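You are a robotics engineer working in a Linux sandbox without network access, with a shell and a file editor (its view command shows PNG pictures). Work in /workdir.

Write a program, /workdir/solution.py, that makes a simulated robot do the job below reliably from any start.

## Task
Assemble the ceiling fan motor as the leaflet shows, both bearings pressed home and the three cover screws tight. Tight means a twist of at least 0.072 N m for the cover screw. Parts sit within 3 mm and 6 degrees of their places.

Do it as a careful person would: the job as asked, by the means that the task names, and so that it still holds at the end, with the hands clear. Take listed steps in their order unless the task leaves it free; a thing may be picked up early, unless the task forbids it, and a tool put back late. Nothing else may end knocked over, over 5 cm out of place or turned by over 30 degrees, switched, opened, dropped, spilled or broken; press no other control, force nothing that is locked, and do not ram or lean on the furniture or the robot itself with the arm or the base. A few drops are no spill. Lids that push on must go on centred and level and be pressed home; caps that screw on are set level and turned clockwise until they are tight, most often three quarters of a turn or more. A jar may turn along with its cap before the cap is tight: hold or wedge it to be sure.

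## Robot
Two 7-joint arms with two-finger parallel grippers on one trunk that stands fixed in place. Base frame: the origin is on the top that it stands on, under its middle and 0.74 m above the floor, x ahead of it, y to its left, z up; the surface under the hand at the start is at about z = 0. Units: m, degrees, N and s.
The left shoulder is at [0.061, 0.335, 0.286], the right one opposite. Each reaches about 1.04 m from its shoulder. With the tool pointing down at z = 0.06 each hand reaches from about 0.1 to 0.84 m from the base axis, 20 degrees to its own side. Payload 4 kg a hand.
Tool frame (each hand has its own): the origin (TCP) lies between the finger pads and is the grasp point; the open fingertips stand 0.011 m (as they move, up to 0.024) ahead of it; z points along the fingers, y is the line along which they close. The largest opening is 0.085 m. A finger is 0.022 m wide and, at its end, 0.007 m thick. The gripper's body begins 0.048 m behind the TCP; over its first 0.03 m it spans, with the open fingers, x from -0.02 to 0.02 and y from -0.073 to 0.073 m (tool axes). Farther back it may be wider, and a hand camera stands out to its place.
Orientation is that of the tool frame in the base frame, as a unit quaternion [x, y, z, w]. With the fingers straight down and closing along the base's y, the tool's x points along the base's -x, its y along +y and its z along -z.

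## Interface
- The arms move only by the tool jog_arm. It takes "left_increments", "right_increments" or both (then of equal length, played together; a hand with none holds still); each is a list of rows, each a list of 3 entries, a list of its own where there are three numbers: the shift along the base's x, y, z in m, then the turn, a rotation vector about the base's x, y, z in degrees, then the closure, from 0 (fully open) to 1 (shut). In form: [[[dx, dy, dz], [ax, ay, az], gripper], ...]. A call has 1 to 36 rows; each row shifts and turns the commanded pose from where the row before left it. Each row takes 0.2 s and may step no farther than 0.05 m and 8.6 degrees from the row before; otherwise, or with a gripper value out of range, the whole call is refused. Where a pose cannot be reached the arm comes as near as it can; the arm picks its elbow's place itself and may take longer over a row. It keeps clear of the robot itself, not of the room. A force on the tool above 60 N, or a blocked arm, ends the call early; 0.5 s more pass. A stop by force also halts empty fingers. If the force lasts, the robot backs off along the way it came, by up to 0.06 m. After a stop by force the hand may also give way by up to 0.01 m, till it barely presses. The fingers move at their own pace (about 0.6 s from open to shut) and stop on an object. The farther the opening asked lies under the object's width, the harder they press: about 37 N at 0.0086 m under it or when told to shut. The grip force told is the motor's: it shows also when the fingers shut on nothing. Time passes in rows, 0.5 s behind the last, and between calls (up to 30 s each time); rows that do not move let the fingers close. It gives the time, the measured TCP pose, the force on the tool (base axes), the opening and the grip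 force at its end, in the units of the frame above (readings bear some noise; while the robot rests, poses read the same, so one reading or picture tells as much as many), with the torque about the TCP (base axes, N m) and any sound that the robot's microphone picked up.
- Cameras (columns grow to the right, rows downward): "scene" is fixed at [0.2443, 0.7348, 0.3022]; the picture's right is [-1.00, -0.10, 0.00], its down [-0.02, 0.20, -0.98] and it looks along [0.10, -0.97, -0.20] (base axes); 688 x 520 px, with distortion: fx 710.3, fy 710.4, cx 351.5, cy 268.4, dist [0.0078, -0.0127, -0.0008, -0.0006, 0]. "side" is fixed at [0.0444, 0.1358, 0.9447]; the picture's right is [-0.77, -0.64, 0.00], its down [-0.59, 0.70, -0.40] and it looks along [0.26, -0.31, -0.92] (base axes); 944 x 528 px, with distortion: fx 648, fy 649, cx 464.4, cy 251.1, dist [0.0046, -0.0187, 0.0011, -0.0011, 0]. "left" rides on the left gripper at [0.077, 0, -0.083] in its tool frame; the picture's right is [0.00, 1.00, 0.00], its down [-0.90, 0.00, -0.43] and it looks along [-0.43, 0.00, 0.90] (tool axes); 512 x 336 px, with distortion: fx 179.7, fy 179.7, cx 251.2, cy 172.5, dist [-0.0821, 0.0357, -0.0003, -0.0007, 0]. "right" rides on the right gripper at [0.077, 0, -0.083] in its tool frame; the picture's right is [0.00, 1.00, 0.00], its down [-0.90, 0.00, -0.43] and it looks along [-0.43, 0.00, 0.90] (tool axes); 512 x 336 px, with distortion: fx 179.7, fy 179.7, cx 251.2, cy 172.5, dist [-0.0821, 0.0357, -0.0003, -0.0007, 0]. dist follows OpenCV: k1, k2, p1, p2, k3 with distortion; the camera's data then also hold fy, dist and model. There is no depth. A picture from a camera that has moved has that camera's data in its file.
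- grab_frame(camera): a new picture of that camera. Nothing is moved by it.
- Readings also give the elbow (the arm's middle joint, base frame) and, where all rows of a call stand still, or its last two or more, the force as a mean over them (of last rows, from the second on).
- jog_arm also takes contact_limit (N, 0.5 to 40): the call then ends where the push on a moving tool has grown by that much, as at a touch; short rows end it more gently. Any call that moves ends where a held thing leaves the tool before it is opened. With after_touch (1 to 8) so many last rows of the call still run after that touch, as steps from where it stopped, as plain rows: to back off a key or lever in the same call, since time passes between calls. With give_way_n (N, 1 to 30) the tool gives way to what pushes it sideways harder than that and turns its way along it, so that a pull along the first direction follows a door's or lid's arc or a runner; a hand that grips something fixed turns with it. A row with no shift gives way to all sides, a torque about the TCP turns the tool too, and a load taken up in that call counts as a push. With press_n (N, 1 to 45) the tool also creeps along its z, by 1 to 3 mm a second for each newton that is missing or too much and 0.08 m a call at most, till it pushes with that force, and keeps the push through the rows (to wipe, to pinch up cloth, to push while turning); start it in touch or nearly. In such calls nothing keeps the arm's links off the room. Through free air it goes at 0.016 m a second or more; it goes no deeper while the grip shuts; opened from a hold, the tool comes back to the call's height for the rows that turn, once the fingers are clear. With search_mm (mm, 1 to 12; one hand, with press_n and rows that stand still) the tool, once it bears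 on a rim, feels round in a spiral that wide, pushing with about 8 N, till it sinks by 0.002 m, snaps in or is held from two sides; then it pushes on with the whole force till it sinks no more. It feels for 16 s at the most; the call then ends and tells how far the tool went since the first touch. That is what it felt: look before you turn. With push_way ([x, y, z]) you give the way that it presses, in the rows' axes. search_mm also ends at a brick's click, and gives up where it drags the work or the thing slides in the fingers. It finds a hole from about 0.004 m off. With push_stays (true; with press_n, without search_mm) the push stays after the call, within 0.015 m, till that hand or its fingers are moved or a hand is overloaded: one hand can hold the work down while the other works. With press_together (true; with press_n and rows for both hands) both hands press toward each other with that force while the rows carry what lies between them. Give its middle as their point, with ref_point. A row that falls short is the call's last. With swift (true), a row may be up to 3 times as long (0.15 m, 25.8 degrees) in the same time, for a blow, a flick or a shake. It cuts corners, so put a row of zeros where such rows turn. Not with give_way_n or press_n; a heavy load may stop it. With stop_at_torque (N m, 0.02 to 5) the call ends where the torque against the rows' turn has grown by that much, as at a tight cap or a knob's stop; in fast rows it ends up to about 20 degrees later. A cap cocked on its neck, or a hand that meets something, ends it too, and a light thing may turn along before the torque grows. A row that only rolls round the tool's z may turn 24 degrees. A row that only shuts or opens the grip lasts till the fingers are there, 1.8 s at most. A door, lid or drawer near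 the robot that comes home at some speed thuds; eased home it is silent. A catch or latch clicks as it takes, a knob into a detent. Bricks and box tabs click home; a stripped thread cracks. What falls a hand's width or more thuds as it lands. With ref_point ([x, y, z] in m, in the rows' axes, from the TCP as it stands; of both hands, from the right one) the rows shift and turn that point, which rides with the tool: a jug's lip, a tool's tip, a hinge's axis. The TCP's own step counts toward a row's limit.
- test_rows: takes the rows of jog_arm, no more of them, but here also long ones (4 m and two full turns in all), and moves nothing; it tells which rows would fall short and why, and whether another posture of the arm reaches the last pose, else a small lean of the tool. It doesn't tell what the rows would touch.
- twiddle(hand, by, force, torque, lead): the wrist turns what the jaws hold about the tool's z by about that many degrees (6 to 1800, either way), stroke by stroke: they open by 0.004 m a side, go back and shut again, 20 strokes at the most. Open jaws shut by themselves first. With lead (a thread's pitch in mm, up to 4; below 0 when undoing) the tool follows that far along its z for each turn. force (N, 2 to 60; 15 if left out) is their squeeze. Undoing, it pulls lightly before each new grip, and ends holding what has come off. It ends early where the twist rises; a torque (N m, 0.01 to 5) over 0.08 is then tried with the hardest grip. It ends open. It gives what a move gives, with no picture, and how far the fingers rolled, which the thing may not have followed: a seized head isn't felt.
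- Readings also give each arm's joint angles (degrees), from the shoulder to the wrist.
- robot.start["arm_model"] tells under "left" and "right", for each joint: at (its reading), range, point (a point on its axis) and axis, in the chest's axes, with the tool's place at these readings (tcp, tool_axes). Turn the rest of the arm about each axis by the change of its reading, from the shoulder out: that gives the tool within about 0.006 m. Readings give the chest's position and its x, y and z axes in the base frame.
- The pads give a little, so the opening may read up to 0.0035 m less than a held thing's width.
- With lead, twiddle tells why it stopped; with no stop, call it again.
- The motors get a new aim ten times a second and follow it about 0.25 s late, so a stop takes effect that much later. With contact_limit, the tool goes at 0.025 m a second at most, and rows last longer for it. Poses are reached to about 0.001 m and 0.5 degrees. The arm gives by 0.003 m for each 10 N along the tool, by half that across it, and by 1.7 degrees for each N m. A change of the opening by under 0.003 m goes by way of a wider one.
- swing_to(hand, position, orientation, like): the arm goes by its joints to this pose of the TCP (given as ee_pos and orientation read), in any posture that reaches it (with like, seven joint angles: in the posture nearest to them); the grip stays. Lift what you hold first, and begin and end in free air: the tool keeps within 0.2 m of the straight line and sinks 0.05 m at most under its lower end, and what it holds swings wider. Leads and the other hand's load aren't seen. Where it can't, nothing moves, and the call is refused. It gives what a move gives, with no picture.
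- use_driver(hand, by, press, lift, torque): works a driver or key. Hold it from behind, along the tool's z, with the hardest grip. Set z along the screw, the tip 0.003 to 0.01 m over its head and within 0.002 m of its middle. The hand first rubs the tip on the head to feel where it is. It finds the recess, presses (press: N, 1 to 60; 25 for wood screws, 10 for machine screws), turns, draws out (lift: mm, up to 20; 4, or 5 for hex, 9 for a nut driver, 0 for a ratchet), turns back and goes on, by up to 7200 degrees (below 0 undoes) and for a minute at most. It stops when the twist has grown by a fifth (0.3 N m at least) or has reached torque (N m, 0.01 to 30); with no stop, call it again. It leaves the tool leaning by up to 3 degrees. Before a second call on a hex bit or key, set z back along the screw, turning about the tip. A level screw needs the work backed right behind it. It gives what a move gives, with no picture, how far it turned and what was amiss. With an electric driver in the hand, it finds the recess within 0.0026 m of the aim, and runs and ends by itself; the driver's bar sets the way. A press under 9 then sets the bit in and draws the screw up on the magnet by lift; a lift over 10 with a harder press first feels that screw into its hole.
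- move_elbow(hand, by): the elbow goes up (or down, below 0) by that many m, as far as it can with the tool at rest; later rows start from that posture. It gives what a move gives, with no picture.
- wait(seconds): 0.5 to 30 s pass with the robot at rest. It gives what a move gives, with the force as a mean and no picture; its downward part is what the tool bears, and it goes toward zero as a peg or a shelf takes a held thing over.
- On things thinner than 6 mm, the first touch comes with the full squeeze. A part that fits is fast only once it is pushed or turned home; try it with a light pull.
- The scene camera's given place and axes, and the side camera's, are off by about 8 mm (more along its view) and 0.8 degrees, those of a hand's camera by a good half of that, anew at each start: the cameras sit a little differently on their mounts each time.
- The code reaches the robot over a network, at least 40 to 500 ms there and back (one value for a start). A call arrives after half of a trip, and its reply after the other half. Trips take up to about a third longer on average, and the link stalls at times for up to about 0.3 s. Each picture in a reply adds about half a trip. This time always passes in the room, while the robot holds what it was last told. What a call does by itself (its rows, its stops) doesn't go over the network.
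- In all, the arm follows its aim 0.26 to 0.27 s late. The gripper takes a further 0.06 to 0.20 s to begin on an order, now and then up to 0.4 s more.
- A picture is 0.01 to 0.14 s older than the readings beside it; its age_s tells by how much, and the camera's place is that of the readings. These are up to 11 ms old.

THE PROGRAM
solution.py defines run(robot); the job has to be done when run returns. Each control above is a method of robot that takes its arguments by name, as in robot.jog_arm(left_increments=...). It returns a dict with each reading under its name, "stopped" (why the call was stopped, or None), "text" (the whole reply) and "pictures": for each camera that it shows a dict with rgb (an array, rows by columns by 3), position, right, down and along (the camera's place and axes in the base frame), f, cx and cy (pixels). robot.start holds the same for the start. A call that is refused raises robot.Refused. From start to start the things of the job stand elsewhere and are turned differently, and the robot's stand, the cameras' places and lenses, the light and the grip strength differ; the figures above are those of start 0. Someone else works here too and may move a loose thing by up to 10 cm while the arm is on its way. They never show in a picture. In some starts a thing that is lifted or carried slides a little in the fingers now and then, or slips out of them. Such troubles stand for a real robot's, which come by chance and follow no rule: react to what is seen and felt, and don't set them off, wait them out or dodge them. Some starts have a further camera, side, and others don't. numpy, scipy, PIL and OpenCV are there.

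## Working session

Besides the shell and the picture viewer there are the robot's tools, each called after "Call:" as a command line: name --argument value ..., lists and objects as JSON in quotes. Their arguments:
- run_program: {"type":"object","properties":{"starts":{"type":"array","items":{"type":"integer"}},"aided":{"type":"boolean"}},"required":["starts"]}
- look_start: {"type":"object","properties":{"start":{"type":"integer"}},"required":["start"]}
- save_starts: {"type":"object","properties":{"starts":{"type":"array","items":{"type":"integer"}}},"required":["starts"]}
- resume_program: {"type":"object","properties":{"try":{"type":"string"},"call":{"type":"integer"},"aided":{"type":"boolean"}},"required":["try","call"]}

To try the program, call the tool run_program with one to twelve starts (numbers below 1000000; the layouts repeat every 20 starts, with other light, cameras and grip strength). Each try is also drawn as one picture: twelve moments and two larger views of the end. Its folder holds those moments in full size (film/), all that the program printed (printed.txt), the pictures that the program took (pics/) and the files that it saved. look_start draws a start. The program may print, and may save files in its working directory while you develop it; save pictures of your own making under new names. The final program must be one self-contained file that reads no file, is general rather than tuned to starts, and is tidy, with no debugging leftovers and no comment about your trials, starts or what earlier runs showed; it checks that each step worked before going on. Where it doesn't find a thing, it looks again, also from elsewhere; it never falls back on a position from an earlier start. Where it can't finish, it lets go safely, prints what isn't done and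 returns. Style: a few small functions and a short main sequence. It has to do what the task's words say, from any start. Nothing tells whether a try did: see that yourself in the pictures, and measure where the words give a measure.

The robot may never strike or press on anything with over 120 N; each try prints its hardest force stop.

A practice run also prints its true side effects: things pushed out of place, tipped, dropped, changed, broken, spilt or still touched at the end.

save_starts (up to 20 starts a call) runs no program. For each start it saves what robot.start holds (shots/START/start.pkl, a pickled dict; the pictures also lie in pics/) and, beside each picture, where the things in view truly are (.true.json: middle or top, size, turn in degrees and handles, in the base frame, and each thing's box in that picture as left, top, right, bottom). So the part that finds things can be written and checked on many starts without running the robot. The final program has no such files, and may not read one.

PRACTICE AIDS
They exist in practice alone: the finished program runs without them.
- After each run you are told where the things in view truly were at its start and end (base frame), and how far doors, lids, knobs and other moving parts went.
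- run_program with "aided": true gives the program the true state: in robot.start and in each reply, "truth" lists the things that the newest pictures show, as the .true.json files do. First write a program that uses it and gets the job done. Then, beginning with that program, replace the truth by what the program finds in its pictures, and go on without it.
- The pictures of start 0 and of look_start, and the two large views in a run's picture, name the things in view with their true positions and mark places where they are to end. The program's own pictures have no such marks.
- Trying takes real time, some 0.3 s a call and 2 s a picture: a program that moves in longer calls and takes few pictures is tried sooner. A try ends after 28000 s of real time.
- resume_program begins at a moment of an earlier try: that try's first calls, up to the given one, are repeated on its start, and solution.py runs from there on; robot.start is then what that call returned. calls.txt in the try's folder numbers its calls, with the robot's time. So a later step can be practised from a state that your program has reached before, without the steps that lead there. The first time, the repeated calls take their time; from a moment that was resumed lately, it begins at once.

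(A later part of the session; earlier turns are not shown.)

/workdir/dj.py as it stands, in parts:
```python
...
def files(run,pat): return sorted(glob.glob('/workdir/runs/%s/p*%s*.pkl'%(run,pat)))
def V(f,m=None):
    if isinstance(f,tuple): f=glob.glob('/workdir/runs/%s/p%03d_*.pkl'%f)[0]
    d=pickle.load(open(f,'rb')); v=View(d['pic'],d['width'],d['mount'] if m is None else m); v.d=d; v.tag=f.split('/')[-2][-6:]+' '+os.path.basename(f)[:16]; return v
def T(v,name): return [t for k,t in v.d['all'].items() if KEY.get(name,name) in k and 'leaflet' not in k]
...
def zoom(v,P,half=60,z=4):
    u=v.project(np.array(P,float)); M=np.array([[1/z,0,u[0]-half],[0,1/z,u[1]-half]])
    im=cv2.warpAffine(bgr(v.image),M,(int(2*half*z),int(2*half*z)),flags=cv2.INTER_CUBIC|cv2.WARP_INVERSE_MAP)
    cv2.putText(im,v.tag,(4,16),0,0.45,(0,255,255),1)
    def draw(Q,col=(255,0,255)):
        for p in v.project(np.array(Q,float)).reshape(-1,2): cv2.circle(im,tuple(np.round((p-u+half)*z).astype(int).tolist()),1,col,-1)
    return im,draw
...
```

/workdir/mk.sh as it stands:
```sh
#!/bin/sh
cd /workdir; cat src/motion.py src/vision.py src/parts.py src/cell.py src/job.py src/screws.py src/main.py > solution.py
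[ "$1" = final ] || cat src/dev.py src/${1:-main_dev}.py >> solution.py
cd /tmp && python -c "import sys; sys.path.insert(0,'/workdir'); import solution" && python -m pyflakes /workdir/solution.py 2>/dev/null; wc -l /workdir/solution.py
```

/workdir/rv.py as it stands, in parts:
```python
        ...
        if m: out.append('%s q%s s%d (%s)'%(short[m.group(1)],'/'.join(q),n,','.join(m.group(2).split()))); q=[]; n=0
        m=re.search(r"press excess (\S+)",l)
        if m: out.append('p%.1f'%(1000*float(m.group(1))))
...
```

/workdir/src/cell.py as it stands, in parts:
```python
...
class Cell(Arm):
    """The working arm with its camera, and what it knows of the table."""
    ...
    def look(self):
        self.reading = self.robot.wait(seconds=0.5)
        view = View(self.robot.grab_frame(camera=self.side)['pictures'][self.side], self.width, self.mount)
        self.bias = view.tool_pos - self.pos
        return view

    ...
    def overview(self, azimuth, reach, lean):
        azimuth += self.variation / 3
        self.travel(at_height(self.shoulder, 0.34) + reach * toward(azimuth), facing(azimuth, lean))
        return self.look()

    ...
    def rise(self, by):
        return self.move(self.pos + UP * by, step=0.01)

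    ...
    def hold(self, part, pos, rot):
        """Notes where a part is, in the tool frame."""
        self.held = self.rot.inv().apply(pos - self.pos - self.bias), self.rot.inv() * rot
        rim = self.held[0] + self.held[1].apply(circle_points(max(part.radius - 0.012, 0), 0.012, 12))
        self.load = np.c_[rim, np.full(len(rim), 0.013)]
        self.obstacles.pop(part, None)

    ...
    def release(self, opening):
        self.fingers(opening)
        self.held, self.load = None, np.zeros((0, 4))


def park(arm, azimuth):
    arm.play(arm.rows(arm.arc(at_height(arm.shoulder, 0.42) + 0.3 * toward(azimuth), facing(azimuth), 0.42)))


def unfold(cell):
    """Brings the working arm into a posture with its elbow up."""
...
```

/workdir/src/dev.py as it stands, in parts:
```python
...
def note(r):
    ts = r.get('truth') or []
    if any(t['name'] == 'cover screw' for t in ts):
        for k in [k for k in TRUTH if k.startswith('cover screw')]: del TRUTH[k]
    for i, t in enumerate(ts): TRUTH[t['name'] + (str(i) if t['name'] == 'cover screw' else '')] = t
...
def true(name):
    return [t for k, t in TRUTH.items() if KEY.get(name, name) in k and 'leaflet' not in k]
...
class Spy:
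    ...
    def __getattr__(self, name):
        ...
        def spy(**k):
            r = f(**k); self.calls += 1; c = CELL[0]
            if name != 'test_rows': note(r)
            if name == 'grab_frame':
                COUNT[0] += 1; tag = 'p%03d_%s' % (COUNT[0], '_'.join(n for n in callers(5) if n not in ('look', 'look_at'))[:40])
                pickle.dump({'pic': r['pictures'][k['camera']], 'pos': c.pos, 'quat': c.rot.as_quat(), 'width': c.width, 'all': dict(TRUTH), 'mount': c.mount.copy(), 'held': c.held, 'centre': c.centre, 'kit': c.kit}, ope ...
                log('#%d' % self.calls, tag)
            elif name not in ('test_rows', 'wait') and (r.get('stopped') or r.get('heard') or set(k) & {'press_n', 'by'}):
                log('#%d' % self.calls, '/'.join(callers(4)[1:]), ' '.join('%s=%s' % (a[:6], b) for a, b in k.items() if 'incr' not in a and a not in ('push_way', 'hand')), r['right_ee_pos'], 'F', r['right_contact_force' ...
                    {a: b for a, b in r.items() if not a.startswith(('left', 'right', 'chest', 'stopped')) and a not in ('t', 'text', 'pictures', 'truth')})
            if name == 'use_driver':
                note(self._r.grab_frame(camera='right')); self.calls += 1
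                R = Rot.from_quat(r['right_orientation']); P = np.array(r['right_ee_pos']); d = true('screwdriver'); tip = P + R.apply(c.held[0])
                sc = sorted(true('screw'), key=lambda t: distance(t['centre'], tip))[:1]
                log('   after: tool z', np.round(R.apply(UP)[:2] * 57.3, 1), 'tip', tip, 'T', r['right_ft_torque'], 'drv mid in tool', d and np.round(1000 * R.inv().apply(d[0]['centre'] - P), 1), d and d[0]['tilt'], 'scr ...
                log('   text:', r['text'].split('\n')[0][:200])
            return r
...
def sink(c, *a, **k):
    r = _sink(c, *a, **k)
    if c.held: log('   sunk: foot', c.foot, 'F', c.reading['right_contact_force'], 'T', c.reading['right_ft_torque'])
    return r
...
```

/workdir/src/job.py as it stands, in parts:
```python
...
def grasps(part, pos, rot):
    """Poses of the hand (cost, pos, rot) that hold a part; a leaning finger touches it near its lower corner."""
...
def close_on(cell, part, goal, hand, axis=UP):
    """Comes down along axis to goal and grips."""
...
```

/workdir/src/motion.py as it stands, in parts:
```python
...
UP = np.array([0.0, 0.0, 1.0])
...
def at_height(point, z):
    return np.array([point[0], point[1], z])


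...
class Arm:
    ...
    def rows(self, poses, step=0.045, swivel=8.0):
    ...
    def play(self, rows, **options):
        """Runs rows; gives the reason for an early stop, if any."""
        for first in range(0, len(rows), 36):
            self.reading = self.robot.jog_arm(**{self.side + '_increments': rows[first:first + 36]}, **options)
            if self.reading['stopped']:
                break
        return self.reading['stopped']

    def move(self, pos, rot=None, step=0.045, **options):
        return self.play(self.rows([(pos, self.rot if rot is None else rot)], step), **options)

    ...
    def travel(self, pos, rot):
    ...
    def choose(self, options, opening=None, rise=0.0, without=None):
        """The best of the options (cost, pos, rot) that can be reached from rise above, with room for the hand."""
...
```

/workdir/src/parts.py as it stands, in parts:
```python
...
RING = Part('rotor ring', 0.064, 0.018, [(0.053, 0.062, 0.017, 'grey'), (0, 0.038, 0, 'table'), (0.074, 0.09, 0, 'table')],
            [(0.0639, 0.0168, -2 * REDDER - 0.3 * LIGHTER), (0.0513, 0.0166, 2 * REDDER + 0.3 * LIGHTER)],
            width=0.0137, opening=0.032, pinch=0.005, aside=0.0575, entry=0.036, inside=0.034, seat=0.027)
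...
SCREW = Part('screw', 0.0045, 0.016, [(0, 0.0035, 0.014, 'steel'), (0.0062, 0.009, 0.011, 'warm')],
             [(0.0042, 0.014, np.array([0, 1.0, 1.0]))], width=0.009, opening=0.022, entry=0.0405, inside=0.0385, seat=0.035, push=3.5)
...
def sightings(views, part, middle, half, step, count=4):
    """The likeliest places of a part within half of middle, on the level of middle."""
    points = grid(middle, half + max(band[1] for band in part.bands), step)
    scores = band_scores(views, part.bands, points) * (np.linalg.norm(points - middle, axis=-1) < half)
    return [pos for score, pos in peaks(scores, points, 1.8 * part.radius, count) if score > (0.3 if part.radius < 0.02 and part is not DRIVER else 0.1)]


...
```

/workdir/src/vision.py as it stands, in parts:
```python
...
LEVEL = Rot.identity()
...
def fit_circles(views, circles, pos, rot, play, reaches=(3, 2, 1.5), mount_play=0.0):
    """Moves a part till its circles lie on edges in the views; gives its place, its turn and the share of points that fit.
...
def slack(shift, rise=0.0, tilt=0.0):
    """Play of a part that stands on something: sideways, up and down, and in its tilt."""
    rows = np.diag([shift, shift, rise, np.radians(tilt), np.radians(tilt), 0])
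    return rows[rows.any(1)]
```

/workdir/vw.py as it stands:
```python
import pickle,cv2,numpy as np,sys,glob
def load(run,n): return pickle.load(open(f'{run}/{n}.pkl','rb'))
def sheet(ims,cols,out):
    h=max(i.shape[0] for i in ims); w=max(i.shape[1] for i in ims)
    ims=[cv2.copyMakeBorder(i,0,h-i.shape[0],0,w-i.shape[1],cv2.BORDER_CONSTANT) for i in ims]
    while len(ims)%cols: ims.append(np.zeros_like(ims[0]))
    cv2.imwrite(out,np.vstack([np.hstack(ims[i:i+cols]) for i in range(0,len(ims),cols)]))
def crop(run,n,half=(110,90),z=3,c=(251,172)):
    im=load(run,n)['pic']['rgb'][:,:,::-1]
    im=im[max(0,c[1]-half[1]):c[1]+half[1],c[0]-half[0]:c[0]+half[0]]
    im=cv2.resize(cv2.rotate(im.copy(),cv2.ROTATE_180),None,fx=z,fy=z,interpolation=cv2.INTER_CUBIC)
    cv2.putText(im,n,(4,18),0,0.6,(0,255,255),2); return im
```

```bash
cd /workdir; sed 's/mid \[[^]]*\]//; s/stopped in//; s/(right hand): the force on the tool chang.*//' runs/020_start0/printed.txt | cut -c1-170 | head -42
```

```text
fast ok
629.5 touch foot [ 0.5  0.6 48.8] j7 125.2 F [0.1, -0.3, -0.6] T [0.03, 0.0, 0.03]  [(0.043, 178.0, 0)]  row 7 
632.5 roll foot [ 1.1  0.3 48.6] j7 42.3 F [-0.3, 1.1, 3.8] T [0.19, -0.09, -0.02]  [(0.043, 94.0, 0)]  
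635.5 roll foot [ 1.5 -0.1 48.6] j7 -40.9 F [0.6, -0.5, 3.3] T [0.09, -0.02, -0.02]  [(0.042, 5.0, 0)]  
638.4 roll foot [ 0.6  0.1 48.4] j7 -126.4 F [-0.9, -1.6, 0.6] T [-0.23, 0.02, 0.0]  [(0.042, -83.0, 0)]  
   hole [ 0.9  0.2 -2.4] e [-0.3 -0.3  0. ] [67.2, 14.0, 23.3, 118.3, -7.2, 48.7, -126.4]
652.3 touch foot [ 1.2  0.8 48.4] j7 123.5 F [1.0, 0.5, -0.8] T [0.05, -0.03, -0.03]  [(0.042, -83.0, 0)]  row 5 
655.4 roll foot [ 1.6  0.5 48.2] j7 41.1 F [1.8, 0.2, 2.8] T [0.02, -0.31, 0.04]  [(0.042, -173.0, 0)]  
658.4 roll foot [ 1.5 -0.3 47.9] j7 -41.6 F [-1.4, 0.7, 0.5] T [0.04, 0.18, 0.06]  [(0.042, 97.0, 0)]  
661.3 roll foot [ 0.5 -0.1 47.7] j7 -127.4 F [-1.5, -0.7, 3.8] T [0.04, 0.29, 0.01]  [(0.042, 7.0, 0)]  
   hole [ 1.2  0.2 -3. ] e [-0.2 -0.6  0. ] [65.0, 13.9, 20.6, 118.2, -6.3, 48.6, -127.4]
671.9 touch foot [ 0.9  0.9 47.7] j7 120.7 F [-0.6, -0.1, -0.5] T [-0.01, 0.04, 0.05]  [(0.042, 6.0, 0)]  row 5 
675.0 roll foot [ 1.7  0.7 47.6] j7 39.9 F [2.6, -0.7, 2.4] T [-0.07, -0.25, -0.02]  [(0.041, -83.0, 0)]  
677.9 roll foot [ 1.6 -0.1 47.3] j7 -42.1 F [0.4, -1.9, 3.9] T [-0.25, 0.03, 0.0]  [(0.041, -173.0, 0)]  
680.9 roll foot [ 0.9  0.3 47.2] j7 -127.5 F [-3.2, -0.4, 3.2] T [0.0, 0.34, -0.01]  [(0.041, 96.0, 0)]  
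   hole [ 1.3  0.5 -3.6] e [-0.2 -0.5  0. ] [63.0, 13.7, 18.8, 118.6, -6.4, 48.0, -127.5]
691.5 touch foot [ 1.3  1.1 48.4] j7 121.2 F [0.5, 0.1, -1.1] T [0.03, 0.02, 0.03]  [(0.041, 96.0, 0)]  row 5 
694.7 roll foot [ 1.8  0.9 48.1] j7 40.0 F [0.5, 0.0, 2.8] T [0.05, -0.11, 0.01]  [(0.041, 63.0, 0)]  
697.7 roll foot [ 1.6  0.1 47.1] j7 -42.6 F [-0.9, -0.8, 3.6] T [-0.05, 0.06, 0.0]  [(0.041, 5.0, 0)]  
700.7 roll foot [ 0.9  0.  47. ] j7 -128.2 F [-1.8, 0.2, 3.3] T [-0.05, 0.31, 0.01]  [(0.041, -84.0, 0)]  
   hole [ 1.4  0.6 -3.4] e [-0.3 -0.5  0. ] [61.9, 13.8, 17.3, 118.3, -5.8, 48.2, -128.2]
714.7 touch foot [ 0.9  1.2 46.7] j7 120.6 F [0.3, 0.9, 0.9] T [0.03, 0.03, 0.01]  [(0.041, -83.0, 0)]  row 5 
717.8 roll foot [ 1.8  1.2 46.5] j7 39.1 F [1.0, -1.0, 3.4] T [-0.01, 0.01, -0.02]  [(0.04, -173.0, 0)]  
720.7 roll foot [ 1.3  0.1 46.3] j7 -44.1 F [-0.6, 0.3, 3.3] T [-0.03, 0.02, 0.0]  [(0.04, 97.0, 0)]  
723.6 roll foot [ 0.5  0.2 46.1] j7 -128.8 F [-0.3, -0.3, 3.0] T [0.01, 0.05, 0.02]  [(0.04, 7.0, 0)]  
   hole [ 1.1  0.7 -4.6] e [-0.3 -0.6  0. ] [61.8, 13.9, 16.7, 118.3, -5.3, 48.1, -128.8]
737.5 touch foot [ 1.1  1.5 47.3] j7 119.9 F [-0.2, 0.8, 0.3] T [0.03, 0.01, 0.02]  [(0.04, 6.0, 0)]  row 5 
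740.8 roll foot [ 2.1  0.5 46. ] j7 38.4 F [0.4, 1.7, 2.8] T [0.16, -0.15, -0.01]  [(0.04, -83.0, 0)]  
743.7 roll foot [ 1.3 -0.  45.7] j7 -43.5 F [-0.2, -0.4, 4.0] T [-0.02, 0.11, 0.0]  [(0.04, -173.0, 0)]  
746.6 roll foot [ 0.7  0.5 45.6] j7 -129.0 F [-1.2, -0.8, 4.0] T [-0.04, 0.14, 0.0]  [(0.039, 97.0, 0)]  
   hole [ 1.3  0.6 -4.9] e [-0.  -0.7  0. ] [61.2, 14.1, 16.1, 118.2, -5.2, 48.1, -129.0]
760.4 touch foot [ 1.2  1.5 45.7] j7 117.8 F [-0.3, -0.5, -0.5] T [0.03, 0.03, 0.0]  [(0.039, 96.0, 0)]  row 5 
763.5 roll foot [ 2.2  1.1 45.4] j7 37.2 F [1.4, -0.1, 2.2] T [-0.11, -0.16, 0.0]  [(0.039, 7.0, 0)]  
766.5 roll foot [ 1.7  0.1 45.4] j7 -44.0 F [-0.5, -2.2, 4.1] T [-0.24, 0.03, -0.03]  [(0.039, -83.0, 0)]  
769.4 roll foot [ 0.6  0.5 45. ] j7 -128.3 F [-1.8, 0.3, 3.0] T [0.06, 0.3, 0.02]  [(0.039, -173.0, 0)]  
   hole [ 1.4  0.8 -5.7] e [-0.2 -0.8  0. ] [60.1, 13.6, 15.5, 119.0, -5.7, 47.2, -128.3]
783.1 touch foot [ 1.6  0.7 47.1] j7 118.9 F [0.1, 0.5, -0.2] T [-0.02, 0.01, -0.01]  [(0.039, -174.0, 0)]  row 4 
786.4 roll foot [ 2.4  0.3 45.1] j7 38.3 F [0.1, 0.6, 3.1] T [0.23, 0.05, -0.01]  [(0.039, -178.0, 0)]  
789.3 roll foot [ 1.4  0.2 44.8] j7 -44.6 F [-1.2, -0.9, 3.3] T [-0.11, 0.09, 0.03]  [(0.039, 94.0, 0)]  
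792.3 roll foot [ 0.5  1.3 44.7] j7 -129.3 F [0.5, 0.2, 3.1] T [0.0, -0.02, 0.0]  [(0.038, 6.0, 0)]  
   hole [ 1.5  0.6 -5.6] e [ 0.3 -0.6 -0. ] [60.3, 13.9, 15.2, 118.6, -5.2, 47.5, -129.3]
805.5 touch foot [ 1.5  1.6 45.5] j7 119.0 F [0.4, 1.1, -0.7] T [0.07, -0.04, 0.0]  [(0.038, 6.0, 0)]  row 5 
```

```bash
cd /workdir && for s in 0 2 5 7 18 23 26 29 30 31 34; do echo -n "$s: "; sed -n '/===== press the black/,/===== fit the rotor/p' runs/017_start$s/log.txt | grep "sunk\|excess" | cut -c8- | sed 's/ *sunk: foot//; s/press excess//' | tr '\n' ' ' | cut -c1-230; echo; done
cat > src/main_x.py <<'E'


def run(robot):
    cell = Cell(Spy(robot)); cell.robot.calls = 0
    park(cell.idle_arm, -20); unfold(cell)
    cell.overview(-20, 0.4, 0)
    cell.overview(5, 0.37, 0)
    def ring():
        note(robot.grab_frame(camera='right')); t = true('rotor ring')[0]
        return t
    def state():
        t = ring()
        return '%.1f/%d/%.1f' % (1000 * (cell.pos[2] + cell.bias[2] - t['centre'][2] + 0.009 - 0.0243), t['tilt'], 1000 * cell.width)
    low = true('lower')[0]['centre']; cell.obstacles['m'] = [[*low[:2], 0.1, 0.04]]
    cell.obstacles['s'] = [[*true('stator')[0]['centre'][:2], 0.05, 0.12]]
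    for pinch, step, go in ((0.005, 0.01, 0.045), (0.005, 0.003, 0.02), (0.002, 0.01, 0.045), (0.002, 0.003, 0.02), (0.001, 0.01, 0.045)):
        RING.pinch = pinch; out = []
        try:
            pos = at_height(ring()['centre'], 0)
            goal, hand = cell.choose(grasps(RING, pos, LEVEL), RING.opening, 0.05)
            cell.opening = RING.opening
            cell.travel(goal + 0.05 * UP, hand); cell.look()
            close_on(cell, RING, goal - cell.bias, hand)
            out.append('err %.1f f%.1f' % (1000 * (cell.pos + cell.bias - goal)[2], cell.reading['right_grip_force']))
            cell.hold(RING, pos, LEVEL); cell.load = np.zeros((0, 4))
            cell.move(cell.pos + UP * 0.03, step=step); cell.look(); out.append(state())
            up = cell.pos
            for _ in range(2):
                cell.play(cell.rows([(up + UP * 0.14, hand), (up + [0.12, 0.12, 0.14], hand), (up + UP * 0.14, hand), (up, hand)], go)); cell.look(); out.append(state())
            out.append('T %s' % cell.reading['right_ft_torque'])
            cell.sink(0.04, step=0.003)
        except Trouble as e: out.append(str(e))
        cell.release(RING.opening); cell.rise(0.06); cell.look()
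        print(pinch, step, *out)
E
./mk.sh main_x
```

```text
0:  [ 0.3611 -0.0797  0.0304] F [-0.1, 1.0, -5.7] T [-0.18, -0.18, 0.0]  0.0001  0.0000  -0.0001 

2:  [ 0.3593 -0.3797  0.0412] F [-0.1, -0.2, -4.8] T [-0.34, 0.05, 0.04]  [ 0.3598 -0.3804  0.0314] F [0.5, 0.8, -3.0] T [-0.07, 0.03, 0.01]  -0.0003  -0.0003  -0.0001 

5:  [ 0.3609 -0.0806  0.0311] F [-1.1, -0.4, -4.7] T [0.0, -0.26, -0.01]  -0.0002  -0.0003  -0.0001 

7:  [ 0.3586 -0.3785  0.0307] F [0.0, 0.2, -5.1] T [-0.28, 0.05, 0.01]  -0.0003  -0.0003  -0.0003 

18:  [ 0.3607 -0.1301  0.0287] F [0.5, -0.4, -4.9] T [-0.21, -0.18, -0.01]  -0.0001  0.0000  -0.0002 

23:  [ 0.5226 -0.2971  0.0298] F [-0.1, 0.2, -5.8] T [-0.3, 0.02, -0.01]  -0.0003  -0.0001  -0.0002 

26:  [ 0.5234 -0.2964  0.0305] F [0.1, 0.3, -5.2] T [-0.31, 0.02, 0.01]  -0.0001  -0.0001  -0.0002 

29:  [ 0.5221 -0.2974  0.031 ] F [1.3, -0.3, -5.2] T [-0.29, -0.03, -0.03]  -0.0003  -0.0002  0.0001 

30:  [ 0.3588 -0.0806  0.0349] F [-0.1, 0.3, -4.4] T [-0.24, -0.15, -0.03]  [ 0.3592 -0.0801  0.0324] F [0.3, 0.1, -3.6] T [-0.12, 0.01, 0.07]  0.0000  -0.0001  -0.0003 

31:  [ 0.3603 -0.0812  0.0302] F [-0.6, 0.2, -5.3] T [-0.22, -0.19, 0.02]  0.0001  -0.0001  -0.0002 

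34:  [ 0.5237 -0.2983  0.0318] F [0.6, 0.6, -5.4] T [0.15, 0.25, -0.01]  -0.0003  0.0000  -0.0002 

1297 /workdir/solution.py
```

Call:
run_program --starts '[8,31,34,29]' --aided true

```text
start 8: the program ran to its end; ended at 206 s after 160 calls; force stops 0; side effects: none; picture: runs/021_start8/film.png
truly, at the start (base frame, m): rotor ring middle [0.163, -0.57, 0.009], turned 28.0 degrees; wound stator middle [0.415, -0.609, 0.056], turned 65.0 degrees; upper motor cover middle [0.411, -0.178, 0.021], turned 81.0 degrees; grey dust seal middle [0.133, -0.398, 0.005], turned 57.0 degrees; small black bearing middle [0.251, -0.238, 0.005], turned -26.0 degrees; large red bearing middle [0.174, -0.312, 0.006], turned 140.0 degrees; cover screw middle [0.505, -0.335, 0.041], turned -90.0 degrees; cover screw middle [0.505, -0.365, 0.041], turned -90.0 degrees; cover screw middle [0.505, -0.395, 0.041], turned -90.0 degrees; yellow screwdriver middle [0.505, -0.428, 0.083], turned -90.0 degrees; stator block middle [0.471, -0.532, 0.008], turned -107.0 degrees; ceiling fan motor leaflet middle [0.637, -0.38, 0.133], turned -90.0 degrees; lower motor cover middle [0.36, -0.38, 0.018], turned -90.0 degrees; yellow sleeve middle [0.32, 0.01, 0.03], turned -90.0 degrees; black sleeve middle [0.32, 0.05, 0.03], turned -90.0 degrees; red sleeve middle [0.32, 0.09, 0.03], turned -90.0 degrees
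truly, at the end (base frame, m): rotor ring middle [0.197, -0.555, 0.009], turned 31.0 degrees; wound stator middle [0.415, -0.609, 0.056], turned 65.0 degrees; upper motor cover middle [0.411, -0.178, 0.021], turned 81.0 degrees; grey dust seal middle [0.133, -0.398, 0.005], turned 57.0 degrees; small black bearing middle [0.251, -0.238, 0.005], turned -26.0 degrees; large red bearing middle [0.174, -0.312, 0.006], turned 140.0 degrees; cover screw middle [0.505, -0.335, 0.041], turned -90.0 degrees; cover screw middle [0.505, -0.365, 0.041], turned -90.0 degrees; cover screw middle [0.505, -0.395, 0.041], turned -90.0 degrees; lower motor cover middle [0.36, -0.38, 0.018], turned -90.0 degrees; stator block middle [0.471, -0.532, 0.008], turned -107.0 degrees; large stator middle [0.36, 0.27, 0.061], turned -90.0 degrees; yellow screwdriver middle [0.505, -0.428, 0.083], turned -90.0 degrees; blue sleeve middle [0.32, 0.13, 0.03], turned -90.0 degrees; red sleeve middle [0.32, 0.09, 0.03], turned -90.0 degrees; black sleeve middle [0.32, 0.05, 0.03], turned -90.0 degrees
0.005 0.01 err -1.3 f19.5 6.6/2/14.0 18.3/13/16.0 139.9/0/0.0 T [0.03, 0.01, 0.01]
0.005 0.003 err -0.5 f20.0 6.4/1/14.0 155.4/0/0.0 35.5/0/0.0 T [0.0, 0.03, 0.03]
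0.002 0.01 err 0.6 f19.7 4.7/2/14.0 6.6/3/14.2 7.1/4/14.6 T [-0.05, 0.27, -0.03]
0.002 0.003 err -0.5 f19.9 3.2/2/13.9 3.2/1/13.9 3.1/2/13.9 T [-0.07, 0.28, 0.01]
0.001 0.01 err 0.3 f19.8 2.3/1/13.8 2.2/1/13.8 2.6/2/13.8 T [-0.07, 0.3, -0.02]

start 31: the program ran to its end; ended at 245 s after 153 calls; force stops 0; side effects: none; picture: runs/021_start31/film.png
truly, at the start (base frame, m): rotor ring middle [0.292, -0.305, 0.009], turned 112.0 degrees; wound stator middle [0.456, -0.262, 0.061], turned -92.0 degrees; upper motor cover middle [0.412, 0.154, 0.021], turned -76.0 degrees; grey dust seal middle [0.113, -0.046, 0.005], turned 50.0 degrees; small black bearing middle [0.226, -0.124, 0.005], turned 115.0 degrees; large red bearing middle [0.222, 0.155, 0.006], turned 47.0 degrees; cover screw middle [0.505, -0.035, 0.041], turned -90.0 degrees; cover screw middle [0.505, -0.065, 0.041], turned -90.0 degrees; cover screw middle [0.505, -0.095, 0.041], turned -90.0 degrees; yellow screwdriver middle [0.505, -0.128, 0.083], turned -90.0 degrees; ceiling fan motor leaflet middle [0.637, -0.08, 0.133], turned -90.0 degrees; lower motor cover middle [0.36, -0.08, 0.018], turned -90.0 degrees; stator block middle [0.456, -0.262, 0.008], turned -92.0 degrees; yellow sleeve middle [0.32, 0.31, 0.03], turned -90.0 degrees; black sleeve middle [0.32, 0.35, 0.03], turned -90.0 degrees; red sleeve middle [0.32, 0.39, 0.03], turned -90.0 degrees
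truly, at the end (base frame, m): rotor ring middle [0.237, -0.264, 0.009], turned 104.0 degrees; wound stator middle [0.456, -0.262, 0.061], turned -92.0 degrees; upper motor cover middle [0.412, 0.154, 0.021], turned -76.0 degrees; grey dust seal middle [0.113, -0.046, 0.005], turned 50.0 degrees; small black bearing middle [0.226, -0.124, 0.005], turned 115.0 degrees; large red bearing middle [0.222, 0.155, 0.006], turned 47.0 degrees; cover screw middle [0.505, -0.035, 0.041], turned -90.0 degrees; cover screw middle [0.505, -0.065, 0.041], turned -90.0 degrees; cover screw middle [0.505, -0.095, 0.041], turned -90.0 degrees; stator block middle [0.456, -0.262, 0.008], turned -92.0 degrees; lower motor cover middle [0.36, -0.08, 0.018], turned -90.0 degrees; yellow screwdriver middle [0.505, -0.128, 0.083], turned -90.0 degrees; yellow sleeve middle [0.32, 0.31, 0.03], turned -90.0 degrees; ceiling fan motor leaflet middle [0.637, -0.08, 0.133], turned -90.0 degrees; black sleeve middle [0.32, 0.35, 0.03], turned -90.0 degrees; red sleeve middle [0.32, 0.39, 0.03], turned -90.0 degrees
0.005 0.01 the fingers missed the rotor ring
0.005 0.003 err -0.2 f26.3 6.3/0/14.2 8.4/2/14.4 10.6/3/14.4 T [-0.28, -0.09, 0.0]
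0.002 0.01 err 0.3 f27.1 4.1/1/14.0 5.8/2/14.5 6.6/3/14.5 T [-0.04, -0.3, -0.01]
0.002 0.003 err 0.3 f27.8 4.8/1/13.9 5.5/2/14.5 6.4/2/14.5 T [-0.12, -0.27, -0.02]
0.001 0.01 err 0.0 f27.0 4.3/2/14.0 4.7/3/14.8 4.7/3/14.8 T [-0.14, -0.25, -0.01]

start 34: the program ran to its end; ended at 197 s after 165 calls; force stops 0; side effects: none; picture: runs/021_start34/film.png
truly, at the start (base frame, m): rotor ring middle [0.508, -0.631, 0.009], turned 58.0 degrees; wound stator middle [0.813, -0.441, 0.056], turned 111.0 degrees; upper motor cover middle [0.393, -0.111, 0.021], turned -33.0 degrees; grey dust seal middle [0.555, -0.432, 0.005], turned 126.0 degrees; small black bearing middle [0.392, -0.402, 0.005], turned -70.0 degrees; large red bearing middle [0.201, -0.241, 0.006], turned 157.0 degrees; lower motor cover middle [0.523, -0.297, 0.018], turned -45.0 degrees; yellow screwdriver middle [0.66, -0.228, 0.083], turned -45.0 degrees; ceiling fan motor leaflet middle [0.719, -0.101, 0.133], turned -45.0 degrees; yellow sleeve middle [0.219, -0.049, 0.03], turned -45.0 degrees; black sleeve middle [0.191, -0.021, 0.03], turned -45.0 degrees; shielded bearing middle [0.24, 0.099, 0.005], turned -45.0 degrees; stator block middle [0.735, -0.381, 0.008], turned -45.0 degrees; red sleeve middle [0.163, 0.007, 0.03], turned -45.0 degrees
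truly, at the end (base frame, m): rotor ring middle [0.578, -0.584, 0.009], turned 59.0 degrees; wound stator middle [0.813, -0.441, 0.056], turned 111.0 degrees; upper motor cover middle [0.393, -0.111, 0.021], turned -33.0 degrees; grey dust seal middle [0.555, -0.432, 0.005], turned 126.0 degrees; small black bearing middle [0.392, -0.402, 0.005], turned -70.0 degrees; large red bearing middle [0.201, -0.241, 0.006], turned 157.0 degrees; stator block middle [0.735, -0.381, 0.008], turned -45.0 degrees; lower motor cover middle [0.523, -0.297, 0.018], turned -45.0 degrees; stator leaflet middle [0.257, 0.356, 0.133], turned -45.0 degrees; yellow screwdriver middle [0.66, -0.228, 0.083], turned -45.0 degrees
0.005 0.01 err 0.3 f19.5 20.1/14/15.6 107.4/0/0.0 34.7/0/0.0 T [0.01, 0.0, 0.0]
0.005 0.003 err -1.0 f20.2 6.5/2/13.8 108.4/0/0.1 35.1/0/0.1 T [-0.01, 0.01, 0.02]
0.002 0.01 err -0.2 f20.0 3.9/2/13.9 3.2/2/13.9 3.6/2/14.4 T [-0.28, 0.15, -0.03]
0.002 0.003 err -1.0 f19.3 2.5/1/14.0 2.7/1/14.0 2.9/2/14.0 T [-0.26, 0.1, -0.02]
0.001 0.01 err 1.1 f19.4 3.2/1/14.1 4.2/2/14.1 4.4/2/14.4 T [-0.23, 0.13, 0.02]

start 29: the program ran to its end; ended at 223 s after 164 calls; force stops 0; side effects: none; picture: runs/021_start29/film.png
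truly, at the start (base frame, m): rotor ring middle [0.589, -0.619, 0.009], turned -111.0 degrees; wound stator middle [0.736, -0.399, 0.061], turned -35.0 degrees; upper motor cover middle [0.385, -0.112, 0.021], turned -34.0 degrees; grey dust seal middle [0.495, -0.445, 0.005], turned -78.0 degrees; small black bearing middle [0.311, -0.337, 0.005], turned 167.0 degrees; large red bearing middle [0.221, -0.361, 0.006], turned 129.0 degrees; yellow screwdriver middle [0.66, -0.228, 0.083], turned -45.0 degrees; ceiling fan motor leaflet middle [0.717, -0.1, 0.133], turned -43.0 degrees; lower motor cover middle [0.523, -0.297, 0.018], turned -45.0 degrees; yellow sleeve middle [0.219, -0.049, 0.03], turned -45.0 degrees; black sleeve middle [0.191, -0.021, 0.03], turned -45.0 degrees; shielded bearing middle [0.24, 0.099, 0.005], turned -45.0 degrees; red sleeve middle [0.163, 0.007, 0.03], turned -45.0 degrees
truly, at the end (base frame, m): rotor ring middle [0.589, -0.62, 0.009], turned -113.0 degrees; wound stator middle [0.736, -0.399, 0.061], turned -35.0 degrees; upper motor cover middle [0.385, -0.112, 0.021], turned -34.0 degrees; grey dust seal middle [0.495, -0.445, 0.005], turned -78.0 degrees; small black bearing middle [0.311, -0.337, 0.005], turned 167.0 degrees; large red bearing middle [0.221, -0.361, 0.006], turned 129.0 degrees; stator block middle [0.736, -0.399, 0.008], turned -35.0 degrees; stator leaflet middle [0.257, 0.356, 0.133], turned -45.0 degrees; lower motor cover middle [0.523, -0.297, 0.018], turned -45.0 degrees; shielded bearing middle [0.24, 0.099, 0.005], turned -45.0 degrees
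0.005 0.01 err -0.0 f26.5 7.7/2/14.3 7.6/2/14.3 7.6/2/14.3 T [-0.25, 0.16, 0.01]
0.005 0.003 err 0.5 f27.6 7.2/2/14.2 7.7/2/14.2 7.3/2/14.2 T [-0.26, 0.18, -0.01]
0.002 0.01 err -0.9 f27.2 2.2/1/14.2 3.1/1/14.2 3.1/1/14.2 T [-0.24, 0.12, 0.0]
0.002 0.003 err -0.4 f27.3 2.3/1/14.0 3.1/1/14.0 2.9/1/14.0 T [-0.26, 0.11, -0.01]
0.001 0.01 err 0.7 f27.2 2.5/1/14.0 2.3/1/14.5 3.2/2/14.5 T [-0.24, 0.17, 0.02]
```

```bash
cd /workdir && for s in 30 29 5 7; do echo "== $s"; grep -v "aim\|#\|fit_c" runs/017_start$s/log.txt | awk '/feel_tip held/{n=0; buf=$0; next} {n++; if(n<5) buf=buf"\n"$0} /insert TROUBLE the screwdr|feel_tip TROUBLE|fit_tip TROUBLE/{print buf; print $0}' | cut -c1-130; done; grep "fit_holder" runs/017_start{30,29,5,7}/log.txt | awk '{print $1,$4,$5,$6}' | sed 's/runs.017_//; s/.log.txt//' | tr '\n' ' ' | cut -c1-900
```

```text
== 30
1192.9 feel_tip held [ -5.5  -0.5 130.6] w 0.0253 true mid [array([ 0.1, -0.1, 54.5])]
1206.9    sunk: foot [ 0.5048 -0.1289  0.0141] F [-0.8, 0.6, -0.3] T [0.01, -0.09, -0.01]
1209.2    sunk: foot [ 0.5044 -0.1293  0.0122] F [-2.7, -1.3, 2.0] T [-0.1, -0.08, 0.01]
1216.8    sunk: foot [ 0.5043 -0.1297  0.0148] F [-3.9, -0.7, -0.1] T [-0.1, 0.03, -0.02]
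1218.8    sunk: foot [ 0.5041 -0.1296  0.0148] F [-3.3, -0.6, -1.3] T [-0.07, 0.0, 0.01]
1394.0 insert TROUBLE the screwdriver does not go in
== 29
1215.1 feel_tip held [ -8.   -0.5 128.3] w 0.0260 true mid [array([ 1.3, -0. , 51.8])]
1224.6    sunk: foot [ 0.6601 -0.2286  0.0238] F [0.5, -1.7, 0.1] T [-0.12, -0.1, -0.01]
1226.7    sunk: foot [ 0.6601 -0.2286  0.0218] F [0.0, -1.8, 0.3] T [-0.04, -0.13, 0.02]
1233.4    sunk: foot [ 0.6617 -0.2264  0.0242] F [0.3, -2.4, 0.4] T [0.0, -0.14, 0.02]
1235.5    sunk: foot [ 0.6614 -0.2266  0.024 ] F [-0.2, -1.2, 1.1] T [0.01, -0.11, 0.03]
1383.4 insert TROUBLE the screwdriver does not go in
1923.8 feel_tip held [ -8.5   0.5 129. ] w 0.0254 true mid [array([-2.3,  0.2, 52. ])]
1936.3    sunk: foot [ 0.6604 -0.2298  0.0168] F [0.9, -1.5, -2.1] T [-0.12, -0.13, -0.02]
1938.7    sunk: foot [ 0.6605 -0.2299  0.013 ] F [0.1, -2.9, -0.3] T [-0.1, -0.16, -0.01]
1945.2    sunk: foot [ 0.6604 -0.2303  0.0144] F [-1.3, -2.8, 1.3] T [-0.06, -0.14, 0.03]
1947.1    sunk: foot [ 0.6602 -0.2305  0.0141] F [-0.6, -3.3, 0.9] T [-0.08, -0.12, 0.03]
2085.2 insert TROUBLE the screwdriver does not go in
== 5
1655.9 feel_tip held [ -4.5   0.  131.5] w 0.0262 true mid [array([ 1.1,  0.3, 54.7])]
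1667.8    sunk: foot [ 0.5051 -0.1293  0.0166] F [0.0, -1.9, -1.9] T [-0.17, 0.01, 0.0]
1670.1    sunk: foot [ 0.5054 -0.1293  0.0148] F [-2.1, -2.5, -0.2] T [-0.18, 0.02, -0.01]
1678.4    sunk: foot [ 0.5075 -0.1293  0.0172] F [-3.7, -1.8, -1.7] T [-0.14, -0.07, -0.03]
1680.5    sunk: foot [ 0.5073 -0.1293  0.0174] F [-2.6, -1.4, -1.0] T [-0.19, -0.06, 0.01]
1867.9 insert TROUBLE the screwdriver does not go in
2268.7 feel_tip held [  0.    0.5 130. ] w 0.0254 true mid [array([-5.6, -0. , 52.5])]
2280.6    sunk: foot [ 0.5069 -0.1295  0.0355] F [0.0, -1.7, 0.2] T [-0.14, 0.01, -0.02]
2282.4    sunk: foot [ 0.5068 -0.1294  0.0355] F [0.2, -1.7, 1.1] T [-0.24, 0.07, 0.02]
2290.9    sunk: foot [ 0.5085 -0.1287  0.0356] F [-0.4, -3.5, 1.2] T [-0.5, 0.0, 0.02]
2292.8    sunk: foot [ 0.5087 -0.1284  0.0354] F [0.0, -4.1, 1.8] T [-0.46, 0.09, -0.01]
2484.6 insert TROUBLE the screwdriver does not go in
== 7
1334.5 feel_tip held [ -5.    0.5 129.2] w 0.0261 true mid [array([ 1.6,  0.4, 52.3])]
1342.9    sunk: foot [ 0.5045 -0.4289  0.0187] F [-1.5, -1.3, -2.3] T [-0.11, 0.01, -0.02]
1345.0    sunk: foot [ 0.5045 -0.4292  0.0172] F [-0.8, -2.1, -0.4] T [-0.14, -0.05, 0.0]
1351.8    sunk: foot [ 0.5063 -0.4285  0.0204] F [-0.5, -1.6, 0.0] T [-0.07, -0.09, 0.0]
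1353.7    sunk: foot [ 0.5061 -0.4285  0.0189] F [-0.9, -0.7, 0.7] T [-0.11, -0.11, 0.03]
1487.5 insert TROUBLE the screwdriver does not go in
2087.0 feel_tip held [ -3.5   0.5 128.9] w 0.0257 true mid [array([ 2.7,  1. , 51.5])]
2095.5    sunk: foot [ 0.5051 -0.4262  0.0411] F [-0.5, -0.7, 0.0] T [-0.05, 0.01, 0.0]
2097.3    sunk: foot [ 0.505  -0.4259  0.0411] F [0.6, 0.4, 0.8] T [0.03, 0.0, 0.0]
2104.2    sunk: foot [ 0.5058 -0.4264  0.0409] F [-0.3, -0.6, -0.2] T [0.02, 0.02, 0.07]
2106.8    sunk: foot [ 0.5062 -0.4287  0.0341] F [0.8, -1.3, -1.0] T [-0.19, -0.06, 0.02]
2266.5 insert TROUBLE the screwdriver does not go in
2450.3 feel_tip held [ -0.5  -0.5 130.8] w 0.0259 true mid [array([-3.9,  0.4, 53. ])]
2459.4    sunk: foot [ 0.5034 -0.4259  0.0413] F [-0.4, 0.0, 0.6] T [-0.01, 0.0, 0.0]
2461.1    sunk: foot [ 0.5033 -0.4257  0.0411] F [0.3, -0.3, 0.3] T [0.01, 0.1, -0.02]
2468.9    sunk: foot [ 0.5068 -0.4279  0.0353] F [0.0, -0.2, 0.1] T [-0.07, -0.02, -0.01]
2470.6    sunk: foot [ 0.5066 -0.4279  0.0353] F [-0.6, -1.3, 0.4] T [-0.16, -0.03, 0.0]
2629.4 insert TROUBLE the screwdriver does not go in
start30: [ 0.505 -0.128 start30: [ 0.5046 -0.128 start30:1426.2 0.5052 -0.1282 0.041 start30:1451.6 0.5047 -0.1281 0.041 start30:1478.0 0.5053 -0.1283 0.041 start29: [ 0.6593 -0.2279 start29:1088.8 0.6593 -0.2277 0.041 start29:1412.7 0.6595 -0.2278 0.041 start29:1647.7 0.6593 -0.2278 0.041 start29:1803.8 0.6596 -0.2278 0.041 start29:2109.7 0.659 -0.2277 0.041 start29:2140.7 0.6596 -0.2277 0.041 start5: [ 0.5062 -0.1278 start5:1216.5 0.5058 -0.1278 0.041 start5:1395.7 0.5063 -0.1281 0.041 start5:1901.3 0.5062 -0.1278 0.041 start5:2174.4 0.5065 -0.128 0.041 start7: [ 0.5052 -0.427 start7: [ 0.5049 -0.4266 start7:1157.7 0.5044 -0.4269 0.041 start7:1517.0 0.5053 -0.4271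 0.041 start7:1681.8 0.5051 -0.427 0.041 start7:1972.2 0.505 -0.4266 0.041 start7:2294.0 0.505 -0.4269 0.041 
```

```bash
cd /workdir && cat > t20.py <<'E'
from dj import *
exec(open('src/screws.py').read().split('def find_screw')[0])
ims=[]
for d in sorted(glob.glob('runs/017_*')):
    fs=files(d[5:],'view_motor_tighten')[:2]
    if not fs: continue
    vs=[V(f) for f in fs]; out=[]
    for t in T(vs[0],'screw'):
        c=np.array(t['centre']); g=at_height(c,0.035)+[0.002,-0.002,0]
        r=[]
        for v in vs:
            s=sightings([v],SCREW,g,0.008,0.0005,6)
            fits=[fit_circles([v],SCREW.circles,p,LEVEL,slack(0.001),(2,1.5,1.5)) for p in s]
            r.append(' '.join('%.1f,%.1f/%.2f'%(*(1000*(p-c))[:2],q) for p,_,q in fits) or '-')
            if d.endswith(('t0','t7')): ims.append(zoom(v,at_height(c,0.05),20,7)[0])
        out.append('|'.join(r))
    print(d[-7:],'   '.join(out))
sheet(ims,6,'v/a.png')
E
python t20.py
```

```text
_start0 1.3,2.7/0.32 2.7,-5.6/0.23|2.2,-3.2/0.24 -0.5,4.5/0.00   0.7,-0.8/0.30 6.5,4.5/0.00|-2.4,2.1/0.22   3.8,-6.5/0.26|0.5,-3.3/0.33 8.5,-6.5/0.00
start23 9.9,-4.7/0.13 -1.9,-2.1/0.29 1.3,4.9/0.04|-0.9,0.5/0.42   -0.4,-0.5/0.07|-0.7,-0.1/0.27   3.8,-2.5/0.18 -5.2,-5.2/0.12|7.6,-2.4/0.16 -5.2,-6.5/0.07
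start26 9.2,-1.0/0.12 0.4,5.5/0.07|1.5,2.5/0.42   1.7,-0.1/0.08 -4.1,-5.4/0.07|0.9,0.0/0.17   -4.8,-5.8/0.07 9.1,-0.4/0.10|-
start29 -|1.0,2.1/0.38   0.7,-0.3/0.17 -4.5,-6.5/0.00|-2.8,0.6/0.25 -1.5,-8.0/0.00   -|-
start30 1.9,-3.3/0.26|-1.4,-0.2/0.42 3.3,-7.3/0.12   -1.0,-1.1/0.28 4.5,5.0/0.00|-1.2,-0.8/0.15   -|3.3,1.9/0.27 7.0,-8.0/0.00
start34 -1.1,-1.8/0.35 9.9,-4.5/0.11|1.0,0.6/0.57   0.5,-1.0/0.30|0.6,-1.8/0.31   -|-
_start5 3.7,3.2/0.16 5.7,-8.7/0.13|-0.2,0.2/0.68 5.4,-6.4/0.20   2.0,-0.6/0.15|1.1,0.3/0.12   6.5,-6.7/0.27 -5.1,0.5/0.26|8.1,-7.2/0.18 -6.1,1.3/0.23
_start7 -1.8,1.0/0.42 2.5,-9.5/0.00|-0.8,1.2/0.62   0.1,-0.5/0.07|-0.2,0.1/0.23   6.8,-7.8/0.14 0.4,-1.9/0.21|6.6,-7.4/0.15 9.6,-0.3/0.14
```

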